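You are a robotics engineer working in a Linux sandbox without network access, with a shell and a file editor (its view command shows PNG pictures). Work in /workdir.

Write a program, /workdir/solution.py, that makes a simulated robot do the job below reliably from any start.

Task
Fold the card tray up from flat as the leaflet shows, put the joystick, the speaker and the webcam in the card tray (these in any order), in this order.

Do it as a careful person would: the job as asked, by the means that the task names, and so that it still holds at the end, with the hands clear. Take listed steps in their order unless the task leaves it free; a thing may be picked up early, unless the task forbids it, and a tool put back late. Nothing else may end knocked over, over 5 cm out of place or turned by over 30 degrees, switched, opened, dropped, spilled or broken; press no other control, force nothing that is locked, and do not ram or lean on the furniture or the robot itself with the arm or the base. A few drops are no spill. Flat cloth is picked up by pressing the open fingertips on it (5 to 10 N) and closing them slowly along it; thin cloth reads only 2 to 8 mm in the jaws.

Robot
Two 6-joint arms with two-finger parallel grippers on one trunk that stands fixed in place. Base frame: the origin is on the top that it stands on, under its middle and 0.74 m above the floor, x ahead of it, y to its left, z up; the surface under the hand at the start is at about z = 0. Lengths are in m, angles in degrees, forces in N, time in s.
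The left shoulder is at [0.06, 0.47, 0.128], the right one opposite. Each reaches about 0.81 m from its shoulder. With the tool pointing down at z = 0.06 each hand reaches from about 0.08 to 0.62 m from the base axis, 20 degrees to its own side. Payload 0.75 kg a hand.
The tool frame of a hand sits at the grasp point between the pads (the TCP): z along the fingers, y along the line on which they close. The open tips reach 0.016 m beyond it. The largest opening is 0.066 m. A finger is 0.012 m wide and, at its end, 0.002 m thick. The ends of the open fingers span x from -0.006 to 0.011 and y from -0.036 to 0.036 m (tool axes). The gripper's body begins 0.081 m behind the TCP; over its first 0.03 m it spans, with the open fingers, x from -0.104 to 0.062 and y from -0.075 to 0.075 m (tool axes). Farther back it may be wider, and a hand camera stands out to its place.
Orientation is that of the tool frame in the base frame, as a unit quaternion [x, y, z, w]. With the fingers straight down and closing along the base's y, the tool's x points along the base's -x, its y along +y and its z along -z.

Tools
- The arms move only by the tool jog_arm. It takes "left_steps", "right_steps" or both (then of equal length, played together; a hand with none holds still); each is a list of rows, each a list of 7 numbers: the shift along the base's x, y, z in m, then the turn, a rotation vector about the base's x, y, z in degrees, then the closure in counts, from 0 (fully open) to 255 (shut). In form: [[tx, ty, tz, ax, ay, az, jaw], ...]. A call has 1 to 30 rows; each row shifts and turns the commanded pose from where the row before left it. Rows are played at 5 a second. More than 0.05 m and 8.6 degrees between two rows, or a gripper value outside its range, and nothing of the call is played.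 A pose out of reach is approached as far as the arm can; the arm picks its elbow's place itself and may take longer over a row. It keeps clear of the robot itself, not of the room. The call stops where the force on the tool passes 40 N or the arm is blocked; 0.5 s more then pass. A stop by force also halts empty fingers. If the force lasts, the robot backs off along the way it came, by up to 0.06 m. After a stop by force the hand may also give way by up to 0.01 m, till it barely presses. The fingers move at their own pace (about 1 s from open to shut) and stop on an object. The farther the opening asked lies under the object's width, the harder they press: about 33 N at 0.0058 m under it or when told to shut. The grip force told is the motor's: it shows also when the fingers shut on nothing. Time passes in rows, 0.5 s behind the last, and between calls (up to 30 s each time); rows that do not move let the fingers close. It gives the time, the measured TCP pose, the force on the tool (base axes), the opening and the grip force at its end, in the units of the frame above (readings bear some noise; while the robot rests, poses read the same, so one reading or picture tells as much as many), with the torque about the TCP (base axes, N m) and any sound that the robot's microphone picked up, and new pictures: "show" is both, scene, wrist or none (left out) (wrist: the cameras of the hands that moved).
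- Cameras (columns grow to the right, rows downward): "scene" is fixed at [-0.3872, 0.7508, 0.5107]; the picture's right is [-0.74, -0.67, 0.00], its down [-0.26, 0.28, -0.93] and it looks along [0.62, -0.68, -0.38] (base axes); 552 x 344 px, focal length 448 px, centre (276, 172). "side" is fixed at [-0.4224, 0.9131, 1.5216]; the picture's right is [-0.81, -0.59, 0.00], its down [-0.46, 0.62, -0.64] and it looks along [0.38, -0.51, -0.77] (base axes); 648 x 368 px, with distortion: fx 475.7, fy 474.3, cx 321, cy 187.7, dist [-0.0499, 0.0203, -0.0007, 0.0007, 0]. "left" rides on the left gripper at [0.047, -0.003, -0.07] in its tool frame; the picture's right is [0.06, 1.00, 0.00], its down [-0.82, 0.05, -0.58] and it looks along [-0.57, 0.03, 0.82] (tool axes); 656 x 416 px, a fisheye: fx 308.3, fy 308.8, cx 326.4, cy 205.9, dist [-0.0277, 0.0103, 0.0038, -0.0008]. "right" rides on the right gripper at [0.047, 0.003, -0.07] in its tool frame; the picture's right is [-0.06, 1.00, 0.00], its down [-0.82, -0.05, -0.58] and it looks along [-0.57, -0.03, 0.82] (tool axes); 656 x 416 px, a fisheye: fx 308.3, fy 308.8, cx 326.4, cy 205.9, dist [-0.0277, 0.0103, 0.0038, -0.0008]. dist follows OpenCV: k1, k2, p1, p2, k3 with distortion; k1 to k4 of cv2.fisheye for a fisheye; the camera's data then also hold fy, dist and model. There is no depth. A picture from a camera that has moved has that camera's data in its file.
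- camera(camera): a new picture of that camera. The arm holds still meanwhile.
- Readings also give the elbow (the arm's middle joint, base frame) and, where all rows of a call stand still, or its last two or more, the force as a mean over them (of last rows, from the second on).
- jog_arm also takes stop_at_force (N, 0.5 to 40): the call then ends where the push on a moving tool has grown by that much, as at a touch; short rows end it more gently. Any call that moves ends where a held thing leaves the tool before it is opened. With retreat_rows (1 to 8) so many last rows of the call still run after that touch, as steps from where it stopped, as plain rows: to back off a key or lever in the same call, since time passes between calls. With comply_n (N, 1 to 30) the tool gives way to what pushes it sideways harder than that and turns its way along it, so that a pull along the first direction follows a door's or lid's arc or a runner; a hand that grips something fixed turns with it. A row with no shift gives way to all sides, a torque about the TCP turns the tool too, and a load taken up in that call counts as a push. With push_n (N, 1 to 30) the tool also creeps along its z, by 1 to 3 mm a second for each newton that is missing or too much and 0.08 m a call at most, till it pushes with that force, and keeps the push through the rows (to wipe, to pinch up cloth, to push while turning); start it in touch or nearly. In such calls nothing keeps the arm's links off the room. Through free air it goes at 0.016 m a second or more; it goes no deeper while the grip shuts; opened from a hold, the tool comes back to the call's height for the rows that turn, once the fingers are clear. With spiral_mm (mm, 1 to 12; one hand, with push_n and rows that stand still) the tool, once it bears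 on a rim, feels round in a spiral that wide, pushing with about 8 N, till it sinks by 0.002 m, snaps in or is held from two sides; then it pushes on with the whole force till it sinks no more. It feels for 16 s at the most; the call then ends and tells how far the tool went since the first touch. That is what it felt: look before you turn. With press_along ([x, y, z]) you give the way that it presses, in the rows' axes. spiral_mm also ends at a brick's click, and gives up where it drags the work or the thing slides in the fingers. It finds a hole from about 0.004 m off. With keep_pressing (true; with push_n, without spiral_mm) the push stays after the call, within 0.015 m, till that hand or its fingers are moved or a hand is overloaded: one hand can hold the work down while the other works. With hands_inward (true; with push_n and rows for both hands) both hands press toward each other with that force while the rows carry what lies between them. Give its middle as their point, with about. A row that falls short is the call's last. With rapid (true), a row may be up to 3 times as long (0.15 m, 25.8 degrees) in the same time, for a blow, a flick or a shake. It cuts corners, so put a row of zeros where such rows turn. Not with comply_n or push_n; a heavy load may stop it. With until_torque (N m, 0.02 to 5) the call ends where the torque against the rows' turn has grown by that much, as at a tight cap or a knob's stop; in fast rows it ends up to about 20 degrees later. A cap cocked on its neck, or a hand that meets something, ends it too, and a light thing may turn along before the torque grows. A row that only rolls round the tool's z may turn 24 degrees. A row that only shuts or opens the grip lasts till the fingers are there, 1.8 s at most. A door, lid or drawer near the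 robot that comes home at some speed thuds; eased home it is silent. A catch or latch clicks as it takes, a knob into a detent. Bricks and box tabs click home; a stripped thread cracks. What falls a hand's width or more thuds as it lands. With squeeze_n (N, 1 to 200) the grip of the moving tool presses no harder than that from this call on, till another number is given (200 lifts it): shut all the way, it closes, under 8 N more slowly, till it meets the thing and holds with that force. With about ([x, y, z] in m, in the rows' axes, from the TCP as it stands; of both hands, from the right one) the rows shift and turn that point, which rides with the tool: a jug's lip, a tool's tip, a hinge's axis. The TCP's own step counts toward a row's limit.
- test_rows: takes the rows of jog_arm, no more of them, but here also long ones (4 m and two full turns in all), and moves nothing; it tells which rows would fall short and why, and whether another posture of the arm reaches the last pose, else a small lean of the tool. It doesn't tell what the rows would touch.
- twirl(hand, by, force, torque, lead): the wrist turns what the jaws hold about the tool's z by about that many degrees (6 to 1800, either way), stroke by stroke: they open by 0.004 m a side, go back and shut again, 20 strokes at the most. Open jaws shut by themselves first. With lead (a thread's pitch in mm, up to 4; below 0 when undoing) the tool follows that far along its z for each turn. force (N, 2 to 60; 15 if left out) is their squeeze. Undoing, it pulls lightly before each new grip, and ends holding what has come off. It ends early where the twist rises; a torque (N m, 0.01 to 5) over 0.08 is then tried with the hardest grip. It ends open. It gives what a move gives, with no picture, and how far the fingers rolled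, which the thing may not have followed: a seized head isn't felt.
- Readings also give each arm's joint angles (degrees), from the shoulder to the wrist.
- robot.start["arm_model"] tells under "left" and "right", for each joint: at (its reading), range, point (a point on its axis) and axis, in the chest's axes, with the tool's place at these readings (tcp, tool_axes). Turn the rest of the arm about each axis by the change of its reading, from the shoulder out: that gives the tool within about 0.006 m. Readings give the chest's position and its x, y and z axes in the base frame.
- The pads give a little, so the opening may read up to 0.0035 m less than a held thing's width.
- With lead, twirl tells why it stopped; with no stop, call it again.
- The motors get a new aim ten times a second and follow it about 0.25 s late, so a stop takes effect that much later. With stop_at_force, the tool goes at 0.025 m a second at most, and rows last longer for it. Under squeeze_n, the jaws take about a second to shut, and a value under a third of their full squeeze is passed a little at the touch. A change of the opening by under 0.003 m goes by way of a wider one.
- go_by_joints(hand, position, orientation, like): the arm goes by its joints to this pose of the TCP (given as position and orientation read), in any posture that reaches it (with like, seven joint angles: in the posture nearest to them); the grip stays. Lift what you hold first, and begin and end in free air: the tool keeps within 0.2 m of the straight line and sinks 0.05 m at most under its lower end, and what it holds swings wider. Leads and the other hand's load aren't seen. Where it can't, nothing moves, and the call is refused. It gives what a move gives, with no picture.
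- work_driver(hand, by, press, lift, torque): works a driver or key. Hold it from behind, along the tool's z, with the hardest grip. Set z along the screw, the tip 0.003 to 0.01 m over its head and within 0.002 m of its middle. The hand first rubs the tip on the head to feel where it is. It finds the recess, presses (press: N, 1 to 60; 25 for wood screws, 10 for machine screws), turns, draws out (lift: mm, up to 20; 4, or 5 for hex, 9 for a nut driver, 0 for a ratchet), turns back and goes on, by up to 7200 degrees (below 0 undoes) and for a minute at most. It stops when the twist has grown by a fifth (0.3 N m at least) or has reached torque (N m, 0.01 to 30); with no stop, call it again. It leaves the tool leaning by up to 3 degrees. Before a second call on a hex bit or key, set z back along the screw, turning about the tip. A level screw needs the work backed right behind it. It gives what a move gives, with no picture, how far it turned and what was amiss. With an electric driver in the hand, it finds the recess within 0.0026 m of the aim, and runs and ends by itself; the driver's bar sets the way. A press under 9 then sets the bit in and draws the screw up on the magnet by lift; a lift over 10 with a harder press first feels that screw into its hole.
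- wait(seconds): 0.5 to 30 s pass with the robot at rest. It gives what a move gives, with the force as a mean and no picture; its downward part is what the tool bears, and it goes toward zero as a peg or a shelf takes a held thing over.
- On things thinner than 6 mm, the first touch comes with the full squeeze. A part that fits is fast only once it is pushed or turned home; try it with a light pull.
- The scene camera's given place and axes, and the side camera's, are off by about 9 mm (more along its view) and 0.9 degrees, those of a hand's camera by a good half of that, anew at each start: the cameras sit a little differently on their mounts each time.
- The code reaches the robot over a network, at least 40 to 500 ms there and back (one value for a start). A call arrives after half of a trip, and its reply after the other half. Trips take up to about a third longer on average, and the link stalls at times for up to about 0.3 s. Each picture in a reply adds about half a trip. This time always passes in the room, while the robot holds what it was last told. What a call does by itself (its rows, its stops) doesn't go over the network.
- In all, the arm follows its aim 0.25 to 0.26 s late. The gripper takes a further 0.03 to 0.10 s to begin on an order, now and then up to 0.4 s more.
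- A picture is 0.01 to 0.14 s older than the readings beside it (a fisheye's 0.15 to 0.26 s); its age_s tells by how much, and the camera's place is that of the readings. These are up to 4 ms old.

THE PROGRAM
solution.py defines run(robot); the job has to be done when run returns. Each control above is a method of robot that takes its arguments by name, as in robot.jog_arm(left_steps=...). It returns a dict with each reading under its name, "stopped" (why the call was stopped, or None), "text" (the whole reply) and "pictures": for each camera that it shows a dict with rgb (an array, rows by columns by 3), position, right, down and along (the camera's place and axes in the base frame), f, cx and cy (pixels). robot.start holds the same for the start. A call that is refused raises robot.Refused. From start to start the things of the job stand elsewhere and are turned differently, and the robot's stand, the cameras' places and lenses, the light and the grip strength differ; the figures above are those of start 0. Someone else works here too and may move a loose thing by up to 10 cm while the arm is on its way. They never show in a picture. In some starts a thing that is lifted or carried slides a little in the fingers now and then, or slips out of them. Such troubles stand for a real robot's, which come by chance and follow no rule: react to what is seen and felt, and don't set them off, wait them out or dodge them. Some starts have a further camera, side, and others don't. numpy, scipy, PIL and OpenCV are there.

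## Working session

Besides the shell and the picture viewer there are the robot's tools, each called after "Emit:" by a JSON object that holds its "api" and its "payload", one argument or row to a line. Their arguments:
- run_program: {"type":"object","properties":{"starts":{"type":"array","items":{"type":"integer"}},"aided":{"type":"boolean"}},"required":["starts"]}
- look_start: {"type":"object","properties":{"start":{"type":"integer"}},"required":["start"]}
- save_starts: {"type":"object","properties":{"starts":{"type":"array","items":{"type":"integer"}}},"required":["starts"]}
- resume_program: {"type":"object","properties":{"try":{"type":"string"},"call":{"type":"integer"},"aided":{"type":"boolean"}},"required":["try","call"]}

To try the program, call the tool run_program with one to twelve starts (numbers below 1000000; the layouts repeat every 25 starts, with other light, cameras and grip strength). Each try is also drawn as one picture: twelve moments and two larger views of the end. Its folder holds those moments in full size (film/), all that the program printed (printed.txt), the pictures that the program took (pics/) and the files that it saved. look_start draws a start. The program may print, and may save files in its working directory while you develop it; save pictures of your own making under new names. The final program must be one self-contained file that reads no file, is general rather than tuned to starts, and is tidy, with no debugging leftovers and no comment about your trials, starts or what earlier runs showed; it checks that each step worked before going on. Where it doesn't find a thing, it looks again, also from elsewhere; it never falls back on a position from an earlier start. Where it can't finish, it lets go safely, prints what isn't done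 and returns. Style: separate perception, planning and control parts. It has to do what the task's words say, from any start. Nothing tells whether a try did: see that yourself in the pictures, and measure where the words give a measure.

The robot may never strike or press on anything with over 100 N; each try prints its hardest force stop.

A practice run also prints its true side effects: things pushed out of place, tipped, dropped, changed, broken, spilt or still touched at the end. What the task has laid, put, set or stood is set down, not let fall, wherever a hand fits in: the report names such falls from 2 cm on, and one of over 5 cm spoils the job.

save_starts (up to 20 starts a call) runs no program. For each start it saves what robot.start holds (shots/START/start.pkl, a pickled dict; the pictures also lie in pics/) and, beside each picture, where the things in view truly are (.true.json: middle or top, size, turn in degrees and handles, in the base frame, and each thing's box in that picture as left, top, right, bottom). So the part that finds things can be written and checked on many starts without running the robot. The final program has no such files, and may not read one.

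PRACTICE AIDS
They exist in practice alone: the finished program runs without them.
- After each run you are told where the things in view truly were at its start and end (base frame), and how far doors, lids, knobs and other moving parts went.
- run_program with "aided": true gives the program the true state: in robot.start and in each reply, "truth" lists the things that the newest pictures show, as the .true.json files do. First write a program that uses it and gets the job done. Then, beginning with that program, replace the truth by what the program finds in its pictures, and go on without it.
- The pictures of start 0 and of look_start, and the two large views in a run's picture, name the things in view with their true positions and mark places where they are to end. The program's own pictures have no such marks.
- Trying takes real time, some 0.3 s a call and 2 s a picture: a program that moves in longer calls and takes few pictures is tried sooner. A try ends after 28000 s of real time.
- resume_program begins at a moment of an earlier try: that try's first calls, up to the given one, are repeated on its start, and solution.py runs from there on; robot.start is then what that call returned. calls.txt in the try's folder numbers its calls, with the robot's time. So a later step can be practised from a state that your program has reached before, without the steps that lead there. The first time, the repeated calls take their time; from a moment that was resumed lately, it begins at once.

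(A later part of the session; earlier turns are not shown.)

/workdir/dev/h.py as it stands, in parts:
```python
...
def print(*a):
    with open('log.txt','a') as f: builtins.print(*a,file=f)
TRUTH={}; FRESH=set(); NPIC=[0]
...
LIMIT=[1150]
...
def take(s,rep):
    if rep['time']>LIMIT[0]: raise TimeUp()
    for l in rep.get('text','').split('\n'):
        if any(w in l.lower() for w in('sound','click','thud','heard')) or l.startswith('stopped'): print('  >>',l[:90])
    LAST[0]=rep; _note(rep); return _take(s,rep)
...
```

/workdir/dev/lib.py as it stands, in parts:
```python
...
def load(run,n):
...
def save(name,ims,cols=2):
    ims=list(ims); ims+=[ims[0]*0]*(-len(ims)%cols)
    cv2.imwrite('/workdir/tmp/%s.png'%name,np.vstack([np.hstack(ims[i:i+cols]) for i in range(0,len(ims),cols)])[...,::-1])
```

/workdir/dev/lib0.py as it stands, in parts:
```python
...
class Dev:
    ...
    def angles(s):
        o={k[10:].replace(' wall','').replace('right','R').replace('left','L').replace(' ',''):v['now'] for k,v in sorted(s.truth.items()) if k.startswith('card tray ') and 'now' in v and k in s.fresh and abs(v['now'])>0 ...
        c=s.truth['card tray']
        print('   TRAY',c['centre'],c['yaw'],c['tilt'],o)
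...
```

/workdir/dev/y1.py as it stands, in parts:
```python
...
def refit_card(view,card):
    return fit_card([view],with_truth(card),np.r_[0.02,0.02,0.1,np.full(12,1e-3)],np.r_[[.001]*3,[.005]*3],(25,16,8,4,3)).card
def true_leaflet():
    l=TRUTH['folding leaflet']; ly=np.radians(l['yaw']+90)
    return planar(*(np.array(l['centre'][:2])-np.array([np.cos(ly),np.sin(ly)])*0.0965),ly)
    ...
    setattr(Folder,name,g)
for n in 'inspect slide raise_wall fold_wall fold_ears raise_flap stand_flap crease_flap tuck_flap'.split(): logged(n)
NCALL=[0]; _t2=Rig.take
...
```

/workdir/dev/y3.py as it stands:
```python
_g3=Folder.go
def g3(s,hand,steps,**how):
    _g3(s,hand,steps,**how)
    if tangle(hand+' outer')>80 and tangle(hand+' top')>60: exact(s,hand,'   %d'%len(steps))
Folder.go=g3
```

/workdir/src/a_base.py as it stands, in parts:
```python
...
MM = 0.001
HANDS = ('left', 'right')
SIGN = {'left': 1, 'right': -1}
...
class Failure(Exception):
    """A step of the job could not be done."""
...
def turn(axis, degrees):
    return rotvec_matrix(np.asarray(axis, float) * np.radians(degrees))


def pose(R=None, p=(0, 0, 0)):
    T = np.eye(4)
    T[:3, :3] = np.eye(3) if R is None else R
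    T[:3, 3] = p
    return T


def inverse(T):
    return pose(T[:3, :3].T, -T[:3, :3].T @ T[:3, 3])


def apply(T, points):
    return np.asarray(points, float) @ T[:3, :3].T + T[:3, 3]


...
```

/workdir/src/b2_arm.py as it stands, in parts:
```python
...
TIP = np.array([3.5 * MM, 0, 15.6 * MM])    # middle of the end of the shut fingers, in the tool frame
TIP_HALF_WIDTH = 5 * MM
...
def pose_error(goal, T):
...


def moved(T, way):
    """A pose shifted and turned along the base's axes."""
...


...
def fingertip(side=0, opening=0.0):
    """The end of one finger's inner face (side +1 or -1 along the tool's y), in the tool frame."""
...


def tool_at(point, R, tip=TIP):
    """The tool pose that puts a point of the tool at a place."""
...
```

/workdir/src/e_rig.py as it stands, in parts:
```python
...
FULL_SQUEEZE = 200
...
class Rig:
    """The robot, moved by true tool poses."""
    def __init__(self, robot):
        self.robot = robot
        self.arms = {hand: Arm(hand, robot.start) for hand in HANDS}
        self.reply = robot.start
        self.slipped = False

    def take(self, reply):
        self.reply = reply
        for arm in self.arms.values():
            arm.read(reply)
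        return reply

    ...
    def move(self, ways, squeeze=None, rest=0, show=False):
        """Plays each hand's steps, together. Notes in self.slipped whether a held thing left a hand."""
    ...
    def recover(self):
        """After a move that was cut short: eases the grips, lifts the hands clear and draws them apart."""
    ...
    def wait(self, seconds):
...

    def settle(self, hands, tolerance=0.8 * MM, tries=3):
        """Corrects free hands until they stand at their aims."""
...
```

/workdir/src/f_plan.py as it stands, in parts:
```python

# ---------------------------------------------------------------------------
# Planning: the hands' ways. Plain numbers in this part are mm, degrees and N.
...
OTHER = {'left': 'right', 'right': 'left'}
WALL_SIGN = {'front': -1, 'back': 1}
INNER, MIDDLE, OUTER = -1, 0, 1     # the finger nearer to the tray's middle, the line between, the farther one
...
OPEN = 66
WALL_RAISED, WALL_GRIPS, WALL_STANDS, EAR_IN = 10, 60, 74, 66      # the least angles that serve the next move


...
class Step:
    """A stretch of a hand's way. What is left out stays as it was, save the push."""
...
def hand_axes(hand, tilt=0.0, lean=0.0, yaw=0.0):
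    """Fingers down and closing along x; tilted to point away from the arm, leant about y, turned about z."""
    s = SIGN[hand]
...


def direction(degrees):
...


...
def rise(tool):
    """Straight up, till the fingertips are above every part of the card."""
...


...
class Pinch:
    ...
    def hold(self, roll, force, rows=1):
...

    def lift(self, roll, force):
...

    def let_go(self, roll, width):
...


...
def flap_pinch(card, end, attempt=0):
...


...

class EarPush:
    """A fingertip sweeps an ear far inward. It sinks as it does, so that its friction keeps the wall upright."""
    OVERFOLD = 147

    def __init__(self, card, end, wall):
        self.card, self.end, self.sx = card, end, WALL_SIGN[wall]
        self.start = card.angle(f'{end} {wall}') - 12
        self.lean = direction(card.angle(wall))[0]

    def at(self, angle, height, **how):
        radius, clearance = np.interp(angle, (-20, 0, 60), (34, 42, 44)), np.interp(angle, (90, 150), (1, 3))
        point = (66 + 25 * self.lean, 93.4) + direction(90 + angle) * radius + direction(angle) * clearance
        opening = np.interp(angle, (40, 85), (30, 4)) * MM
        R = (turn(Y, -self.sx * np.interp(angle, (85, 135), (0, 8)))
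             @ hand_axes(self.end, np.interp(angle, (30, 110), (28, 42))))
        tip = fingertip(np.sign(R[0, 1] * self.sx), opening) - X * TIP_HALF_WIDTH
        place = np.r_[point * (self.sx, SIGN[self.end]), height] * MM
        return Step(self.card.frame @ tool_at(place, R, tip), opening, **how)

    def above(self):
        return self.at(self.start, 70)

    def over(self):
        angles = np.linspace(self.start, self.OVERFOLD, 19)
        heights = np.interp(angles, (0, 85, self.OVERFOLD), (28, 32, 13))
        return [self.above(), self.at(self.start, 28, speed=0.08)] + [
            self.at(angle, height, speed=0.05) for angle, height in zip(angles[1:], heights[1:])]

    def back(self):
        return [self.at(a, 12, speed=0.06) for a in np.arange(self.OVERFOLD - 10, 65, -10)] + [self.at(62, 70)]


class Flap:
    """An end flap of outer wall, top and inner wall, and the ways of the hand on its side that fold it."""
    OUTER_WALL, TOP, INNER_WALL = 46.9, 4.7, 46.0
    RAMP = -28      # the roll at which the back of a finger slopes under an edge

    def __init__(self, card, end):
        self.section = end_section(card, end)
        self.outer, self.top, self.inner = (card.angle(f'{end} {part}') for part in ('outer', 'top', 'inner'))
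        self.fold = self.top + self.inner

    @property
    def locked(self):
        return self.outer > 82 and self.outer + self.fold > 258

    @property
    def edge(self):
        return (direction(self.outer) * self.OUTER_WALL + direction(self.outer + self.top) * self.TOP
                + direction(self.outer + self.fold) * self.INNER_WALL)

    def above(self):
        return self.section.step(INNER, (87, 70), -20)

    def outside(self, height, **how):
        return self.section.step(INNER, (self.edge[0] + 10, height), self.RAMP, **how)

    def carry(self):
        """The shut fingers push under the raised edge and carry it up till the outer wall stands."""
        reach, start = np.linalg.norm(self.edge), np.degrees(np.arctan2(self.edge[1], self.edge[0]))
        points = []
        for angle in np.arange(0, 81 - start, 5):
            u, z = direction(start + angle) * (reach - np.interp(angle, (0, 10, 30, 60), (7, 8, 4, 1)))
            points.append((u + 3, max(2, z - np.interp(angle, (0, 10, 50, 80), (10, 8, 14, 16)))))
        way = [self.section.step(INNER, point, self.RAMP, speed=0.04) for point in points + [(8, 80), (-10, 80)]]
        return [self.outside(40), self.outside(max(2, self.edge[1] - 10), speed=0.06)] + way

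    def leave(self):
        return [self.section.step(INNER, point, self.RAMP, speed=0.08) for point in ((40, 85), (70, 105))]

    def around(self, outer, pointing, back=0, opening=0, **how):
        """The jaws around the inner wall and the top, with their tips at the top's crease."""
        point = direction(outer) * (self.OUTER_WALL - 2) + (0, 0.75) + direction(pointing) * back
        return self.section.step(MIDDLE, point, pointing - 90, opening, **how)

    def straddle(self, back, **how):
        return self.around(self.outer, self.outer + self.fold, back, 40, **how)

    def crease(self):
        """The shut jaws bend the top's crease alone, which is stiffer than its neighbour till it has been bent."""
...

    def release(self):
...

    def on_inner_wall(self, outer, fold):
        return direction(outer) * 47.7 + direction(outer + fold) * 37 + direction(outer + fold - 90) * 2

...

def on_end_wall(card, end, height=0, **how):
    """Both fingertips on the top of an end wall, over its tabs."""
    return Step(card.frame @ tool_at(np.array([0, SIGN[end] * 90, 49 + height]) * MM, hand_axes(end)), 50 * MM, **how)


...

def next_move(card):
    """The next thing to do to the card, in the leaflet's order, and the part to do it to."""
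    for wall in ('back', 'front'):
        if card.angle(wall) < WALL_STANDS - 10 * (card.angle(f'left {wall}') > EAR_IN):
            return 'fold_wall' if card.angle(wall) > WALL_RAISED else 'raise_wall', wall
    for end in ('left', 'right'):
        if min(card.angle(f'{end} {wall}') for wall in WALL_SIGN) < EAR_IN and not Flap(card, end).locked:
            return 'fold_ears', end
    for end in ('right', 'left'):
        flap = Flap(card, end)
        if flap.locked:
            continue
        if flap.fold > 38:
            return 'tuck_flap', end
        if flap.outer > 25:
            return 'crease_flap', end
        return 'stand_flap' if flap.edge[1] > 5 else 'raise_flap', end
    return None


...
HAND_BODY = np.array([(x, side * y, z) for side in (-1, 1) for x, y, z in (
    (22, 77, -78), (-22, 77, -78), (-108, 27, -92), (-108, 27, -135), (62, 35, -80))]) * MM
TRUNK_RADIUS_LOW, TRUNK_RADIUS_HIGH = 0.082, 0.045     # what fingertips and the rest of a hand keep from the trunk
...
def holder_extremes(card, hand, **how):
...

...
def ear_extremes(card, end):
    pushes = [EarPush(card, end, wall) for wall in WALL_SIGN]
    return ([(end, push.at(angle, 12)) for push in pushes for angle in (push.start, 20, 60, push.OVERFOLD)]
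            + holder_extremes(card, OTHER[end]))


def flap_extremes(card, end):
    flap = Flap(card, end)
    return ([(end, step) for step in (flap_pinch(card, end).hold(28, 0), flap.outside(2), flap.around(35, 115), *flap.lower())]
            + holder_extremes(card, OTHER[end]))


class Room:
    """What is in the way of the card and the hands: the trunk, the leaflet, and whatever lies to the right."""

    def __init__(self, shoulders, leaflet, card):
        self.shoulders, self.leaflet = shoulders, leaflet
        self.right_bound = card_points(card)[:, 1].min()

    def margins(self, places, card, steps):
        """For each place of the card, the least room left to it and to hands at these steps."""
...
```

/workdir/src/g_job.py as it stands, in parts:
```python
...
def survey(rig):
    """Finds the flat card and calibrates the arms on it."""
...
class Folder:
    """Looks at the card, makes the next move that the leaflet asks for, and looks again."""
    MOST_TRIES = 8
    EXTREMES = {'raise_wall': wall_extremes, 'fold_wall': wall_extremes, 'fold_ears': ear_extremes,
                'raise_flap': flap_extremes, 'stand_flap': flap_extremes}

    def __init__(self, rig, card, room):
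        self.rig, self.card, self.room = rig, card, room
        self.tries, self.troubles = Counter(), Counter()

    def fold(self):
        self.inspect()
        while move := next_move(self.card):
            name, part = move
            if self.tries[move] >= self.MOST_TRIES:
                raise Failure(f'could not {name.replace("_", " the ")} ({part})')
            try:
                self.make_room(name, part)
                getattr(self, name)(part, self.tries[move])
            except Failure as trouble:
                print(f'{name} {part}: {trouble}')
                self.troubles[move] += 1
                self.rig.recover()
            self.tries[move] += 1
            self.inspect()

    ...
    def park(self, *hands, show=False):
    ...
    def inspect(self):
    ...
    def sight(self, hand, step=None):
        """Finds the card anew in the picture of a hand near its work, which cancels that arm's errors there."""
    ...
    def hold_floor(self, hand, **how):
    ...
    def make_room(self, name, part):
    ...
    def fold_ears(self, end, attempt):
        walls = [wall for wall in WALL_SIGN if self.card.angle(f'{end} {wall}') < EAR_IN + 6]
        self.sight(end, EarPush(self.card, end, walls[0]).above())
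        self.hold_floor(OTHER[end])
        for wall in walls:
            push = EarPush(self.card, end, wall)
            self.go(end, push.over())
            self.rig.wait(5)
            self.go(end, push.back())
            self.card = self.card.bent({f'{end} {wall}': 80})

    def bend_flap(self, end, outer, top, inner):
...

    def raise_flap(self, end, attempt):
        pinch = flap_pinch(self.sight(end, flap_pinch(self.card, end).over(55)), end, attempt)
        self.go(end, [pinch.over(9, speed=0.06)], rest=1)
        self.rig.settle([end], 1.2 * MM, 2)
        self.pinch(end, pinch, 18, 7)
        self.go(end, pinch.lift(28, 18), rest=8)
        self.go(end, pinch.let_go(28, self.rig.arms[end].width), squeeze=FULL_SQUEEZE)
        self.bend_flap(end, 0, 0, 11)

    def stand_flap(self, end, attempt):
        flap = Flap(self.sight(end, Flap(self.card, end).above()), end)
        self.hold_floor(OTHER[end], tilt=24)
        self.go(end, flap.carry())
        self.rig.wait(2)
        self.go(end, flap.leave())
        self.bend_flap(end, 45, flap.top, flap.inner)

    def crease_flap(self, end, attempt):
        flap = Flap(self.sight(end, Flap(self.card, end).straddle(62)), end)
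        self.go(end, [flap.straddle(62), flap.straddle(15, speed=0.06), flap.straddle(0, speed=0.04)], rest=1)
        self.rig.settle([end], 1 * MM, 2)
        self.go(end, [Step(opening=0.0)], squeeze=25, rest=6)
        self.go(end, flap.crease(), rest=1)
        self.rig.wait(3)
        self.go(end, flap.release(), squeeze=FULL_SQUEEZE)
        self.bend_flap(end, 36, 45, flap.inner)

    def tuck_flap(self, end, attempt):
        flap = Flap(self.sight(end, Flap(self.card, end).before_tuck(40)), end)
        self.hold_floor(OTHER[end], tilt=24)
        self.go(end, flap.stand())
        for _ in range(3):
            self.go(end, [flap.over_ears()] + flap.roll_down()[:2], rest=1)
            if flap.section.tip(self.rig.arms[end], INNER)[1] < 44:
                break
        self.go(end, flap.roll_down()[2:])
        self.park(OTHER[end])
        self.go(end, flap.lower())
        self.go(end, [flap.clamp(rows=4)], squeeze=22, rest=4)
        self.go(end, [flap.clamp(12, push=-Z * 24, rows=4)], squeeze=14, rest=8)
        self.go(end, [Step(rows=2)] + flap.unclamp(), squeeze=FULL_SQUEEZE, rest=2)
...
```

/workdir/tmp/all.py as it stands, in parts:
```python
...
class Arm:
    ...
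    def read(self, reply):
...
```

View /workdir/tmp/a.png

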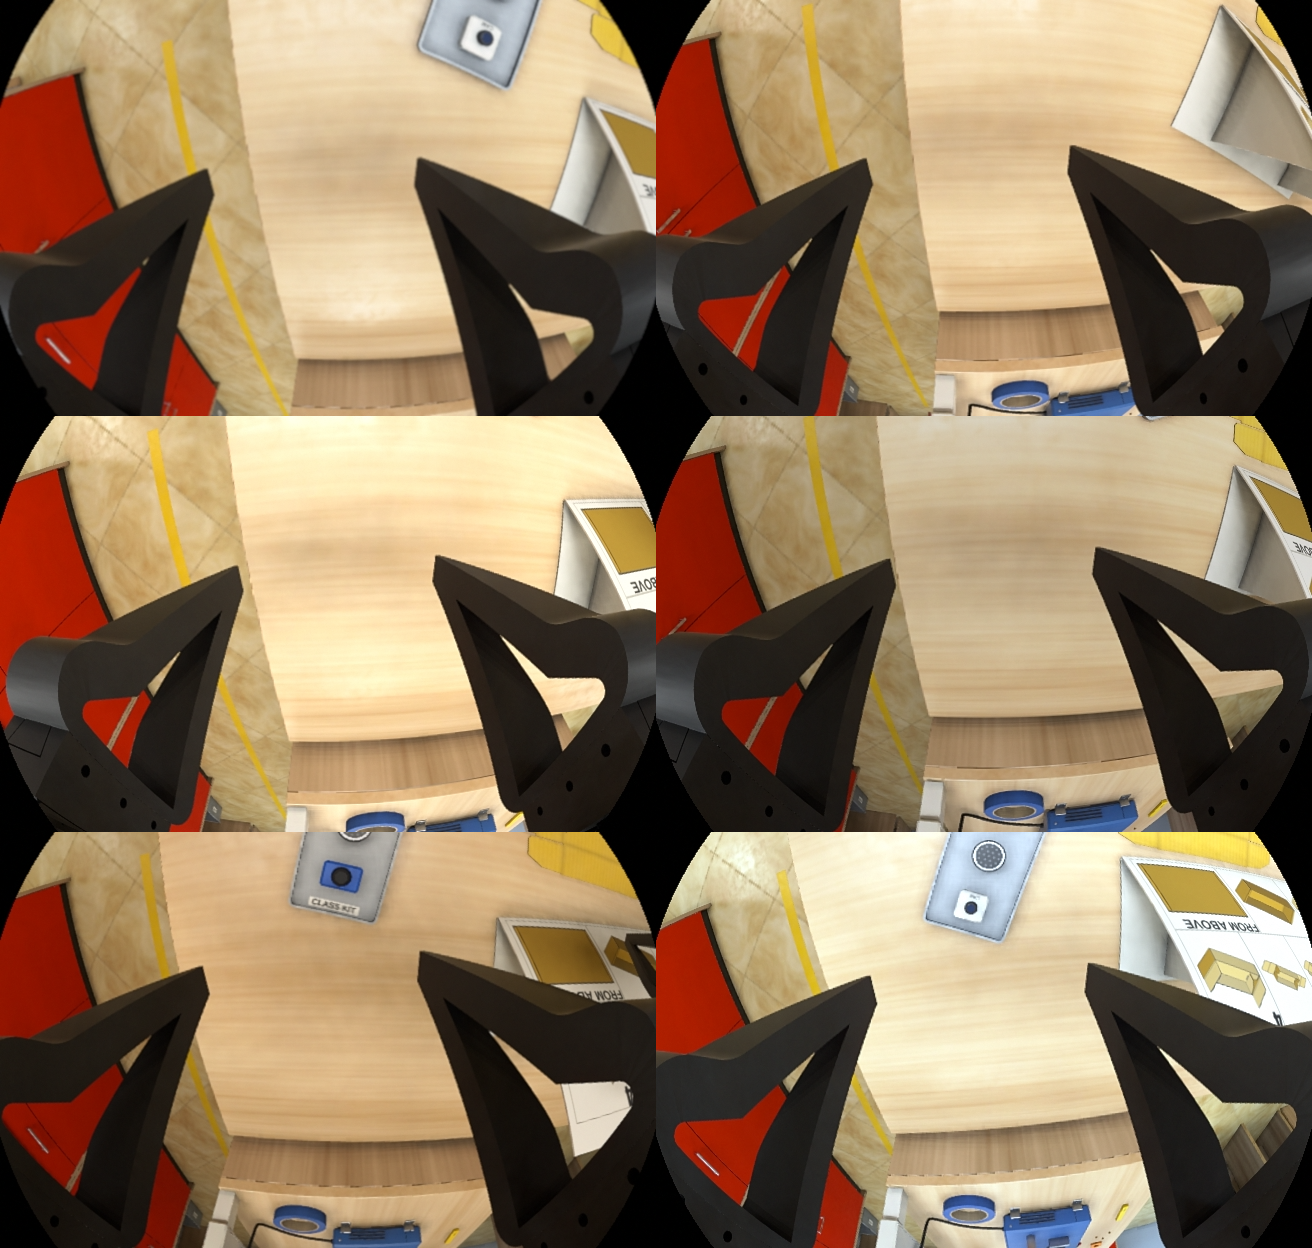

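```bash
cd /workdir && cat > tmp/p.py <<'EOF'
exec(open('/workdir/dev/lib.py').read())
ims=[]
for n in (21,22,41,42,63,64,66,67,70,71):
    v=load('037_start22',n); print(n,v.hand,v.card.angles.round())
    ims.append(cv2.resize(v.raw[:330,130:530],None,fx=1.0,fy=1.0,interpolation=cv2.INTER_CUBIC))
save('a',ims,4)
EOF
python3 tmp/p.py
```

```text
21 left [ 0. 12. -0.  0.  0.  0.  0. -0. -0.  0. -0. -0.]
22 right [ 0. 12. -0.  0.  0.  0.  0. -0. -0.  0. -0. -0.]
41 left [ 80.  74.  84.  80. -13.  -1.   1.   0.  -0.   1.  -0.  -0.]
42 right [ 80.  74.  84.  80. -13.  -1.   1.   0.  -0.   1.  -0.  -0.]
63 left [85. 84. 82. 80. 83. 84.  0.  0. -0. 47.  3. 12.]
64 right [85. 84. 82. 80. 83. 84.  0.  0. -0. 47.  3. 12.]
66 left [84. 84. 82. 80. 82. 84.  0.  0. -0. 38. 43.  8.]
67 right [84. 84. 82. 80. 82. 84.  0.  0. -0. 38. 43.  8.]
70 left [86. 86. 82. 79. 90. 90. -0.  0. -0. 89. 88. 91.]
71 right [86. 86. 82. 79. 90. 90. -0.  0. -0. 89. 88. 91.]
```

View /workdir/tmp/a.png

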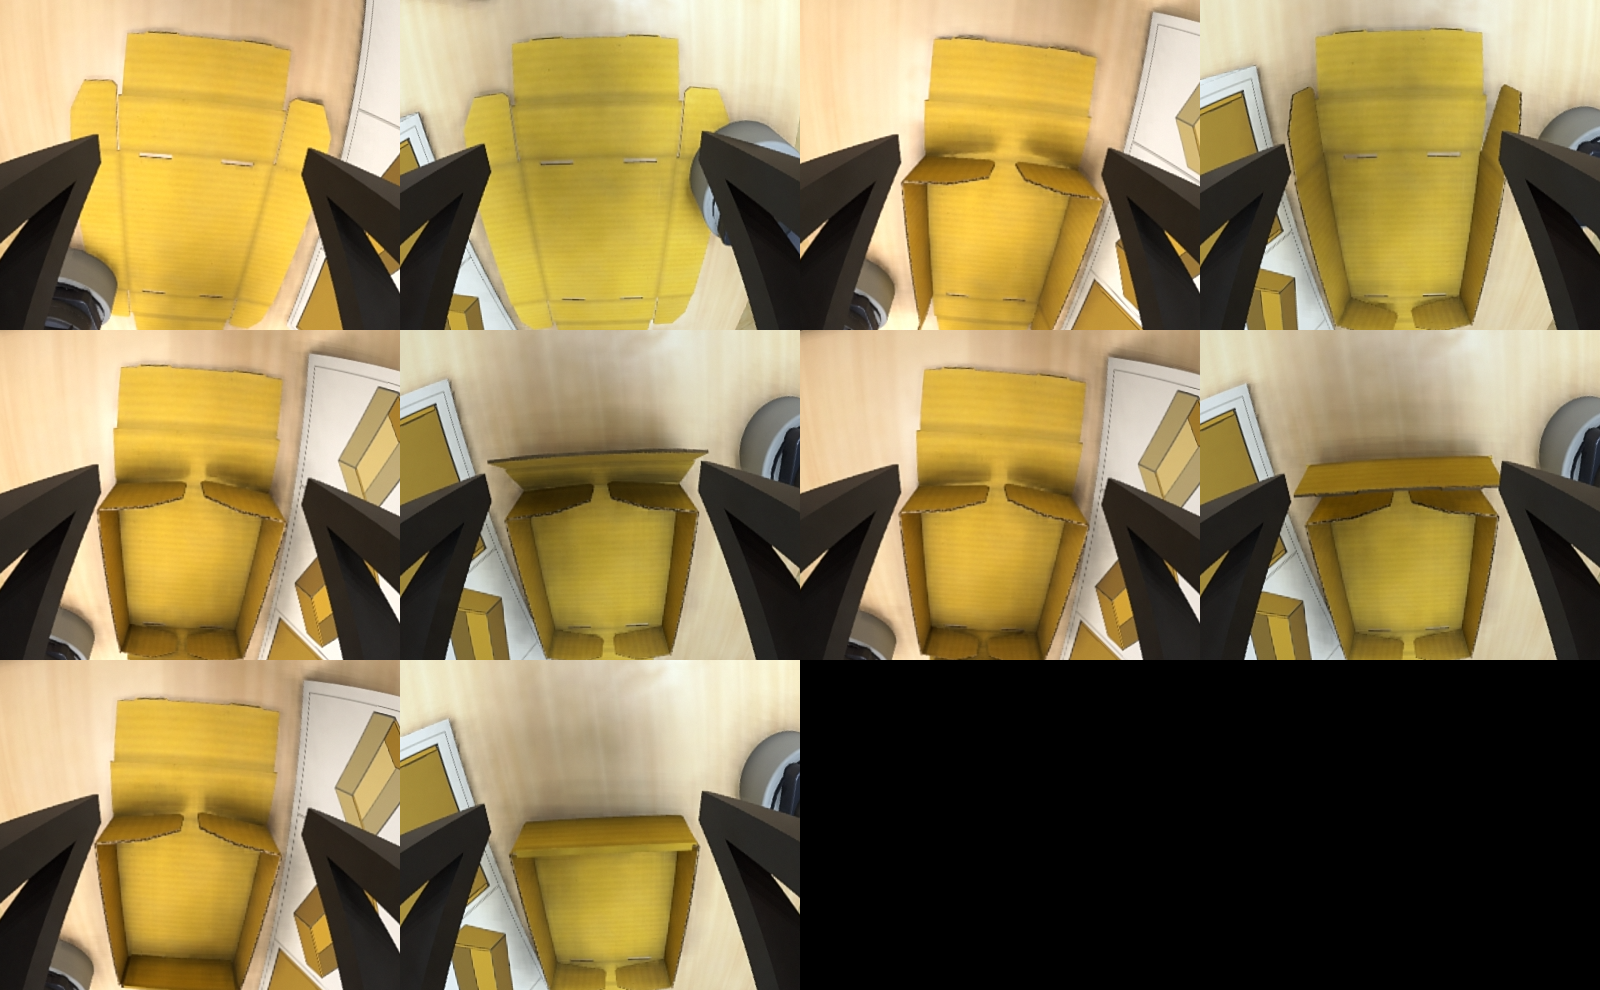

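```bash
cd /workdir && cp -r src tmp/src_037 && python3 - <<'EOF'
import re
p='src/f_plan.py'; s=open(p).read()
def sub(a,b):
    global s
    assert s.count(a)==1,(a,s.count(a)); s=s.replace(a,b)
i=s.index('class EarPush:'); j=s.index('class Flap:')
s=s[:i]+'''class EarPush:
    """A fingertip sweeps an ear inward, low on its outer face, and far enough for it to stay across the end."""
    OVERFOLD = 147
    HOLDER = dict(y=45, tilt=31, force=20)

    def __init__(self, card, end, wall):
        self.card, self.end, self.sx = card, end, WALL_SIGN[wall]
        self.start = min(card.angle(f'{end} {wall}'), 30) - 13
        self.lean = direction(card.angle(wall))[0]

    def at(self, angle, height=None, **how):
        height = height or 21 + 48 * self.lean * direction(np.clip(angle, 0, 90))[1]
        radius, clearance = np.interp(angle, (-20, 0, 60), (34, 42, 48)), np.interp(angle, (90, 150), (1, 2.5))
        point = (66 + 21 * self.lean, 93.4) + direction(90 + angle) * radius + direction(angle) * clearance
        opening = np.interp(angle, (40, 85), (30, 4)) * MM
        R = turn(Y, -self.sx * np.interp(angle, (85, 135), (0, 12))) @ hand_axes(self.end, 38)
        tip = fingertip(np.sign(R[0, 1] * self.sx), opening) - X * TIP_HALF_WIDTH
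        place = np.r_[point * (self.sx, SIGN[self.end]), height] * MM
        return Step(self.card.frame @ tool_at(place, R, tip), opening, **how)

    def above(self):
        return self.at(self.start, 70)

    def over(self):
        return ([self.above(), self.at(self.start, speed=0.08)]
                + [self.at(angle, speed=0.05) for angle in np.linspace(self.start, self.OVERFOLD, 19)[1:]])

    def back(self):
        return [self.at(angle, speed=0.06) for angle in np.arange(self.OVERFOLD - 10, 65, -10)] + [self.at(66, 70)]


'''+s[j:]
sub("""    RAMP = -28      # the roll at which the back of a finger slopes under an edge
""","""    RAMP = -28      # the roll at which the back of a finger slopes under an edge
    HOLDER = dict(tilt=28)
""")
sub("""    def locked(self):
        return self.outer > 82 and self.outer + self.fold > 258
""","""    def closed(self):
        return self.outer > 78 and self.fold > 125

    @property
    def creased(self):
        return self.fold > 36
""")
i=s.index('    def above(self):\n        return self.section.step(INNER, (87'); j=s.index('    def around(self')
s=s[:i]+'''    @property
    def tip(self):
        """The part of the flap that lies farthest out."""
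        return direction(self.outer) * self.OUTER_WALL if self.creased else self.edge

    def above(self):
        return self.section.step(INNER, (87, 70), -20)

    def outside(self, height, **how):
        return self.section.step(INNER, (self.tip[0] + 10, height), self.RAMP, **how)

    def carry(self, lowest):
        """The shut fingers push under the raised tip and carry it up till the outer wall stands."""
        reach, start = np.linalg.norm(self.tip), np.degrees(np.arctan2(self.tip[1], self.tip[0]))
        points = []
        for angle in np.arange(0, 81 - start, 5):
            u, z = direction(start + angle) * (reach - np.interp(angle, (0, 10, 30, 60), (7, 8, 4, 1)))
            points.append((u + 3, max(lowest, z - np.interp(angle, (0, 10, 50, 80), (10, 8, 14, 16)))))
        points += [np.array(point) * reach / 97 for point in ((8, 80), (-10, 80))]
        return ([self.outside(40), self.outside(max(lowest, self.tip[1] - 10), speed=0.06)]
                + [self.section.step(INNER, point, self.RAMP, speed=0.04) for point in points])

    def leave(self):
        height = np.linalg.norm(self.tip) - 12
        return [self.section.step(INNER, point, self.RAMP, speed=0.08) for point in ((45, height), (70, 105))]

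'''+s[j:]
i=s.index('    def on_inner_wall(self'); j=s.index('def on_end_wall')
s=s[:i]+'''    def on_inner_wall(self, outer, pointing, clear=0, **how):
        """The inner finger on the inner wall, with the hand rolled so that the other finger passes low outside."""
        pointing = min(pointing, 150)
        point = direction(outer) * 47.7 + direction(pointing) * 37 + direction(pointing - 90) * (2 + clear)
        return self.section.step(INNER, point, -42, 60, **how)

    def before_tuck(self, height=0):
        step = self.on_inner_wall(self.outer, self.outer + self.fold, 10)
        return replace(step, pose=moved(step.pose, np.r_[0, 0, height * MM, 0, 0, 0]))

    def between(self, inner, outer, force=0):
        """The two fingertips at two points."""
        u, z = np.subtract(outer, inner)
        return self.section.step(INNER, inner, np.degrees(np.arctan2(z, u)), np.hypot(u, z), push=-Z * force, speed=0.04)

    def pressing(self, slope, outer, force=0):
        """The inner finger near the edge of the sloping inner wall, while the other backs the outer wall."""
        return self.between((-self.TOP, 47.6) + direction(180 + slope) * 37 + direction(90 + slope) * 2, outer, force)

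    def stand(self):
        """Stands the outer wall up by pushing on the inner wall, till the outer finger is behind it."""
        way = [self.on_inner_wall(a, a + self.fold + 10, speed=0.04) for a in np.linspace(min(self.outer, 70), 75, 4)]
        return [self.before_tuck()] + way + [self.pressing(-33, (9, 31))]

    def roll_down(self):
        return [self.pressing(-18, (4, 32)), self.pressing(0, (3.5, 31), 2), self.pressing(14, (3, 28), 4),
                self.pressing(30, (3, 23), 4)]

    def over_end(self):
        return replace(self.between((-40, 75), (10, 68)), speed=0.15)

    def lower(self):
        return [self.pressing(45, (3, 19), 4), self.between((-19, 14), (2, 14), 2)]

    def clamp(self, height=13, **how):
        return replace(self.section.step(INNER, (-5.5, height), 0, 6, **how), opening=0.0)

    def unclamp(self):
        return [self.section.step(INNER, (-24, 10), 0, 40, rows=4)]


'''+s[j:]
i=s.index('def next_move'); j=s.index('# ------',i)
s=s[:i]+'''def ears_in(card, end):
    return min(card.angle(f'{end} {wall}') for wall in WALL_SIGN) > EAR_IN or Flap(card, end).closed


def next_move(card, latched):
    """The next thing to do to the card, in the leaflet's order, and the part to do it to."""
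    for wall in ('back', 'front'):
        if card.angle(wall) < WALL_STANDS - 14 * any(card.angle(f'{end} {wall}') > 30 for end in HANDS):
            return 'fold_wall' if card.angle(wall) > WALL_RAISED else 'raise_wall', wall
    for end in ('right', 'left'):
        if Flap(card, end).edge[1] < EDGE_RAISED and max(card.angle(f'{end} {wall}') for wall in WALL_SIGN) < 30:
            return 'raise_flap', end
    for end in ('left', 'right'):
        if not ears_in(card, end):
            return 'fold_ears', end
    for end in ('right', 'left'):
        flap = Flap(card, end)
        if flap.closed:
            if end not in latched:
                return 'seat_flap', end
        elif flap.outer < 26:
            return 'stand_flap', end
        else:
            return 'tuck_flap' if flap.creased else 'crease_flap', end
    return None


# ---------------------------------------------------------------------------
# Planning: the parts
# ---------------------------------------------------------------------------

CARRY_HEIGHT = 60
GRIP_HEIGHT = 2.5       # of the fingertips above what a part stands on


def search_poses():
    """Poses from which the right hand's camera looks down on the table beside the card."""
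    return [pose(hand_axes('right', -20), (x, y, 0.25)) for x, y in ((0.18, -0.17), (0.2, -0.29), (0.08, -0.22), (0.3, -0.22))]


def upright(point, height, yaw, opening=None, **how):
    """The right hand's fingertips over a point of the table, closing along a direction (radians)."""
    return Step(tool_at(np.r_[point, height * MM], hand_axes('right', yaw=-np.degrees(yaw))), opening, **how)


def over_part(point, yaw):
    """A pose from which the right hand's camera looks straight down on a point."""
    R = hand_axes('right', -18, yaw=-np.degrees(yaw))
    return Step(tool_at(np.r_[point, 0.2], R, np.array([47, 0, -70]) * MM), OPEN * MM)


def choose_grip(part, others):
    """The direction to close in, and the opening to come with: clear of other parts and of the trunk."""
    options = []
    for yaw, width in part.spans():
        opening = min(OPEN * MM, width + 22 * MM)
        for turned in (yaw - np.pi, yaw, yaw + np.pi):
            T = upright(part.centre, 6, turned).pose
            tips = apply(T, [fingertip(side, opening + 10 * MM) for side in (-1, 1)])[:, :2]
            room = [np.linalg.norm(tips - other.centre, axis=1).min() - other.radius - 6 * MM for other in others]
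            room += [np.linalg.norm(apply(T, HAND_BODY)[:, :2], axis=1).min() - TRUNK_RADIUS_HIGH, (opening - width) / 2]
            if abs(turned) < np.radians(115):
                options.append((min(room + [10 * MM]) - 0.002 * abs(turned), turned, opening))
    return max(options)[1:]


def slots(card):
    return apply(card.frame, [(0, y * MM, 0) for y in (50, 0, -50)])[:, :2]


def free_spot(card, inside):
    """The first free place of the row along the tray's middle, else the place farthest from the parts in it."""
    def room(point):
        return min([np.linalg.norm(point - part.centre) - part.radius for part in inside], default=1)

    grid = apply(card.frame, [(x * MM, y * MM, 0) for x in (0, -12, 12, -24, 24) for y in range(-54, 55, 6)])[:, :2]
    return next((point for point in slots(card) if room(point) > 21 * MM), max(grid, key=room))


'''+s[j:]
sub("WALL_RAISED, WALL_GRIPS, WALL_STANDS, EAR_IN = 10, 60, 74, 66      # the least angles that serve the next move\n",
    "WALL_RAISED, WALL_GRIPS, WALL_STANDS, EAR_IN = 9, 60, 72, 66      # the least angles that serve the next move\nEDGE_RAISED = 7\n")
sub("holder_extremes(card, OTHER[end]))\n\n\ndef flap_extremes","holder_extremes(card, OTHER[end], **EarPush.HOLDER))\n\n\ndef flap_extremes")
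i=s.index('def flap_extremes'); j=s.index('class Room')
s=s[:i]+'''def pinch_extremes(card, end):
    return [(end, step) for step in (flap_pinch(card, end).over(0), flap_pinch(card, end).hold(38, 0))]


def flap_extremes(card, end):
    flap = Flap(card, end)
    steps = (flap.outside(2), flap.around(35, 115), flap.on_inner_wall(40, 90), *flap.lower())
    return [(end, step) for step in steps] + holder_extremes(card, OTHER[end], **Flap.HOLDER)


def packing_extremes(card, hand):
    return [(hand, upright(point, height, card.place[2], OPEN * MM)) for point in slots(card) for height in (3, 100)]


'''+s[j:]
open(p,'w').write(s)

p='src/e_rig.py'; s=open(p).read()
sub("        self.slipped = False\n\n    def take(self, reply):\n        self.reply = reply\n",
    "        self.slipped = False\n        self.clicks = 0\n\n    def take(self, reply):\n        self.reply = reply\n        self.clicks += sum(line.count('click') for line in reply['text'].splitlines() if line.startswith('heard'))\n")
open(p,'w').write(s)

p='src/g_job.py'; s=open(p).read()
sub("'raise_flap': flap_extremes, 'stand_flap': flap_extremes}","'raise_flap': pinch_extremes, 'stand_flap': flap_extremes, 'pack': packing_extremes}")
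sub("Counter(), Counter()\n","Counter(), Counter()\n        self.latched = set()\n")
sub("next_move(self.card)","next_move(self.card, self.latched)")
sub("        self.hold_floor(OTHER[end])\n","        self.hold_floor(OTHER[end], **EarPush.HOLDER)\n")
i=s.index('    def raise_flap')
s=s[:i]+'''    def raise_flap(self, end, attempt):
        roll = 26 if ears_in(self.card, end) else 34 + 2 * min(attempt, 2)
        pinch = flap_pinch(self.sight(end, flap_pinch(self.card, end).over(55)), end, attempt)
        self.go(end, [pinch.over(9, speed=0.06)], rest=1)
        self.rig.settle([end], 1.2 * MM, 2)
        self.pinch(end, pinch, 18, 7)
        self.go(end, pinch.lift(roll, 18), rest=8)
        self.go(end, pinch.let_go(roll, self.rig.arms[end].width), squeeze=FULL_SQUEEZE)
        self.bend_flap(end, 0, 1, 11)

    def stand_flap(self, end, attempt):
        if attempt > 1 and Flap(self.card, end).edge[1] < 12 and not Flap(self.card, end).creased:
            self.raise_flap(end, attempt)
        flap = Flap(self.sight(end, Flap(self.card, end).above()), end)
        self.hold_floor(OTHER[end], **Flap.HOLDER)
        self.go(end, flap.carry(1.5 - 1.5 * min(attempt, 2)))
        self.rig.wait(2)
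        self.go(end, flap.leave())
        self.bend_flap(end, 45, flap.top + 3, flap.inner + 3)

    def crease_flap(self, end, attempt):
        flap = Flap(self.sight(end, Flap(self.card, end).straddle(62)), end)
        self.go(end, [flap.straddle(62), flap.straddle(15, speed=0.06), flap.straddle(0, speed=0.04)], rest=1)
        self.rig.settle([end], 1 * MM, 2)
        self.go(end, [Step(opening=0.0)], squeeze=25, rest=6)
        self.go(end, flap.crease(), rest=1)
        self.rig.wait(3)
        self.go(end, flap.release(), squeeze=FULL_SQUEEZE)
        self.bend_flap(end, 38, 44, 10)

    def tuck_flap(self, end, attempt):
        self.latched.discard(end)
        flap = Flap(self.sight(end, Flap(self.card, end).before_tuck(40)), end)
        self.hold_floor(OTHER[end], **Flap.HOLDER)
        self.go(end, flap.stand())
        self.go(end, flap.roll_down(), rest=1)
        if flap.section.tip(self.rig.arms[end], INNER)[1] > 41:
            raise Failure('the inner wall did not go down')
        self.park(OTHER[end])
        self.latch(end, flap)

    def seat_flap(self, end, attempt):
        flap = Flap(self.sight(end, Flap(self.card, end).over_end()), end)
        self.go(end, [flap.over_end()])
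        self.latch(end, flap)

    def latch(self, end, flap):
        """Clamps the inner wall to the outer one and presses both down, till the tabs click into their slots."""
        clicks = self.rig.clicks
        try:
            self.go(end, flap.lower())
            self.go(end, [flap.clamp(rows=4)], squeeze=FULL_SQUEEZE, rest=4)
            self.go(end, [flap.clamp(11, push=-Z * 22, rows=4)], squeeze=14, rest=6)
            self.go(end, [Step(rows=2)] + flap.unclamp(), squeeze=FULL_SQUEEZE, rest=2)
            self.bend_flap(end, 89.5, 88, 92)
            self.go(end, [rise(self.rig.arms[end].aim)])
            self.sight(end, on_end_wall(self.card, end, 45))
            self.go(end, [on_end_wall(self.card, end, 5, speed=0.1), on_end_wall(self.card, end, speed=0.03),
                          Step(push=-Z * 25, rows=4)], rest=6)
        finally:
            if self.rig.clicks > clicks:
                self.latched.add(end)


# ---------------------------------------------------------------------------
# Control: packing the parts
# ---------------------------------------------------------------------------

class Packer:
    """Puts the parts into the folded tray with the right hand, one by one, looking before and after each."""
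    COUNT = 3
    MOST_TRIES = 10

    def __init__(self, rig, folder):
        self.rig, self.folder, self.arm = rig, folder, rig.arms['right']

    def go(self, steps, **how):
        self.rig.move({'right': steps}, **how)

    def look(self, step):
        self.go([rise(self.arm.aim), step], squeeze=FULL_SQUEEZE, rest=2, show=True)
        return self.rig.view('right')

    def pack(self):
        for _ in range(self.MOST_TRIES):
            try:
                self.folder.make_room('pack', 'right')
                inside = self.look_inside()
                if len(inside) >= self.COUNT:
                    return
                self.move_part(self.look_outside(self.COUNT - len(inside)), inside)
            except Failure as trouble:
                print(f'packing: {trouble}')
                self.rig.recover()
                self.folder.inspect()
        raise Failure('not all of the parts are in the tray')

    def look_inside(self):
        view = self.look(over_part(self.folder.card.place[:2], self.folder.card.place[2]))
        self.folder.card = refit_card(view, self.folder.card)
        return parts_inside(view, self.folder.card)

    def look_outside(self, wanted):
        parts = []
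        for T in search_poses():
            for part in parts_outside(self.look(Step(T, OPEN * MM)), self.folder.card):
                if all(np.linalg.norm(part.centre - known.centre) > 20 * MM for known in parts):
                    parts.append(part)
            if len(parts) >= wanted:
                break
        if not parts:
            raise Failure('no part is in sight')
        return parts

    def move_part(self, parts, inside):
        part = min(parts, key=lambda part: np.linalg.norm(part.centre - self.folder.card.place[:2]))
        yaw, _ = choose_grip(part, [other for other in parts if other is not part])
        near = parts_outside(self.look(over_part(part.centre, yaw)), self.folder.card)
        near.sort(key=lambda other: np.linalg.norm(other.centre - part.centre))
        if not near:
            raise Failure('the part is gone')
        part = near[0]
        yaw, opening = choose_grip(part, near[1:])
        low = part.foot / MM + GRIP_HEIGHT
        self.go([upright(part.centre, 75, yaw, opening), upright(part.centre, 46, yaw, speed=0.1)], rest=1)
        self.rig.settle(['right'], 1.2 * MM, 2)
        self.go([upright(part.centre, low, yaw, speed=0.05)], rest=1)
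        self.go([Step(opening=0.0)], squeeze=20, rest=6)
        spot, turned = free_spot(self.folder.card, inside), self.folder.card.place[2]
        self.carry([upright(part.centre, CARRY_HEIGHT, yaw, speed=0.08), upright(spot, CARRY_HEIGHT, turned, speed=0.12)])
        self.carry([upright(spot, 14, turned, speed=0.06), upright(spot, GRIP_HEIGHT, turned, speed=0.025)], rest=2)
        self.go([Step(opening=min(OPEN * MM, self.arm.width + 14 * MM), rows=4)], squeeze=FULL_SQUEEZE)
        self.go([upright(spot, 70, turned, speed=0.08)])

    def carry(self, steps, **how):
        if self.arm.width > 8 * MM:
            self.go(steps, **how)
        if self.arm.width <= 8 * MM:
            raise Failure('the part is not in the hand')
'''
open(p,'w').write(s)
EOF
cat > src/d3_scene.py <<'EOF'


# ---------------------------------------------------------------------------
# Perception: the parts and the leaflet
# ---------------------------------------------------------------------------

@dataclass
class Part:
    """A small thing on the table: its middle, the height it stands on, and its outline from above."""
    centre: np.ndarray
    foot: float
    yaw: float
    size: tuple
    round: bool

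    @property
    def radius(self):
        return max(self.size) / 2

    def spans(self):
        """The directions in which it can be gripped, with its widths along them."""
        count = 8 if self.round else 2
        return [((self.yaw + np.pi * k / count) % np.pi, self.size[k % 2]) for k in range(count)]
EOF
cat > b.sh <<'EOF'
#!/bin/bash
cd /workdir; touch src/d2_read.py; cat src/a_base.py src/b_card.py src/b2_arm.py src/c_picture.py src/d_fit.py src/d2_read.py src/d3_scene.py src/f_plan.py src/e_rig.py src/g_job.py dev/h.py "$@" > solution.py; python3 -m py_compile solution.py; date
EOF
sed -i "s/'inspect slide raise_wall fold_wall fold_ears raise_flap stand_flap crease_flap tuck_flap'/'inspect slide raise_wall fold_wall fold_ears raise_flap stand_flap crease_flap tuck_flap seat_flap'/" dev/y1.py
cat > dev/y4.py <<'EOF'
def tparts():
    return [Part(np.array(t['centre'][:2]),t['foot_top_z'][0],np.radians(t['yaw']),tuple(t['size'][:2]),n=='speaker') for n in('joystick','speaker','webcam') for t in [TRUTH[n]]]
def _in(p,card): return (np.abs(apply(inverse(card.frame),np.r_[p.centre,0])[:2])<(.066,.095)).all()
def parts_inside(view,card): return [p for p in tparts() if _in(p,card)]
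def parts_outside(view,card): return [p for p in tparts() if not _in(p,card)]
EOF
cat > dev/y5.py <<'EOF'
def pstate(): return ' '.join('%s(%.0f %.0f %.0f y%.0f t%.0f)'%(n[:2],*np.array(t['centre'])*1e3,t['yaw'],t['tilt']) for n in('joystick','speaker','webcam') for t in [TRUTH.get(n)] if t)
_pg=Packer.go
def pg(s,steps,**how):
    _pg(s,steps,**how); a=s.arm; e=pose_error(a.tool,a.aim)
    with open('moves.txt','a') as f: builtins.print(NCALL[0],'%.0f'%s.rig.reply['time'],'P',len(steps),'v%d'%NPIC[0],(apply(a.tool,TIP)*1e3).round(),'e',(e[:3]*1e3).round(),'F',a.wrench[:3].round(),'w%.1f g%.0f'%(a.width*1e3,a.grip),pstate(),file=f)
Packer.go=pg
_mp=Packer.move_part
def mp(s,parts,inside):
    print('%.0f'%s.rig.reply['time'],'move_part',len(parts),len(inside),'call',NCALL[0],'v%d'%(NPIC[0]+1)); _mp(s,parts,inside); print('    -> []',pstate())
Packer.move_part=mp
EOF
cat > dev/y2.py <<'EOF'
@guarded
def run(robot):
    LIMIT[0]=1000
    rig=Rig(robot); card=survey(rig)
    j=Folder(rig,card,Room({h:a.shoulder for h,a in rig.arms.items()},true_leaflet(),card))
    j.MOST_TRIES=4; p=Packer(rig,j)
    for T in search_poses(): p.look(Step(T,OPEN*MM))
    try: j.fold(); print('folded',rig.reply['time'],j.latched)
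    except Failure as f: print('FAILED',f)
    p.pack(); j.inspect(); print('packed',rig.reply['time'])
EOF
./b.sh dev/y1.py dev/r.py dev/y3.py dev/y4.py dev/y5.py dev/y2.py; cat tmp/stage.py
```

```text
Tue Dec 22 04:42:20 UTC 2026
import sys,json,glob; sys.path.insert(0,'/workdir')
exec(''.join(open('/workdir/src/%s.py'%n).read() for n in 'a_base b_card b2_arm c_picture d_fit e_rig f_plan'.split()))
L={}
for s in range(25):
    T={}
    for f in glob.glob('/workdir/shots/%d/pics/*.true.json'%s):
        d=json.load(open(f))
        for t in (d if isinstance(d,list) else d.get('things',d)): T[t['name']]=t
    c=T['card tray']; l=T.get('folding leaflet')
    if not l: continue
    ly=np.radians(l['yaw']+90); foot=np.array(l['centre'][:2])-np.array([np.cos(ly),np.sin(ly)])*0.0965
    card=Card(np.array([c['centre'][0]+.004,c['centre'][1],np.radians(c['yaw']+90)]))
    room=Room({h:np.array([.06,SIGN[h]*.47,.128]) for h in HANDS},planar(*foot,ly),card); o='%2d'%s
    for f,a,after in ((wall_extremes,'back',{'back':85,'left back':-10,'right back':-10}),(wall_extremes,'front',{'front':85,'left front':-10,'right front':-10}),(ear_extremes,'left',{'left back':85,'left front':85}),(ear_extremes,'right',{'right back':85,'right front':85}),(flap_extremes,'right',{'right outer':90,'right top':90,'right inner':90}),(flap_extremes,'left',{})):
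        st=f(card,a); p=room.better_place(card,st)
        if p is not None: card=Card(p,card.angles); o+=' | %4.0f %4.0f %3.0f'%(*(p*[1e3,1e3,57.3]),)
        else: o+=' |'+' '*14
        o+=' m%3.0f'%(room.margins([card.place],card,f(card,a))[0]*1e3); card=card.bent(after)
    print(o)
```

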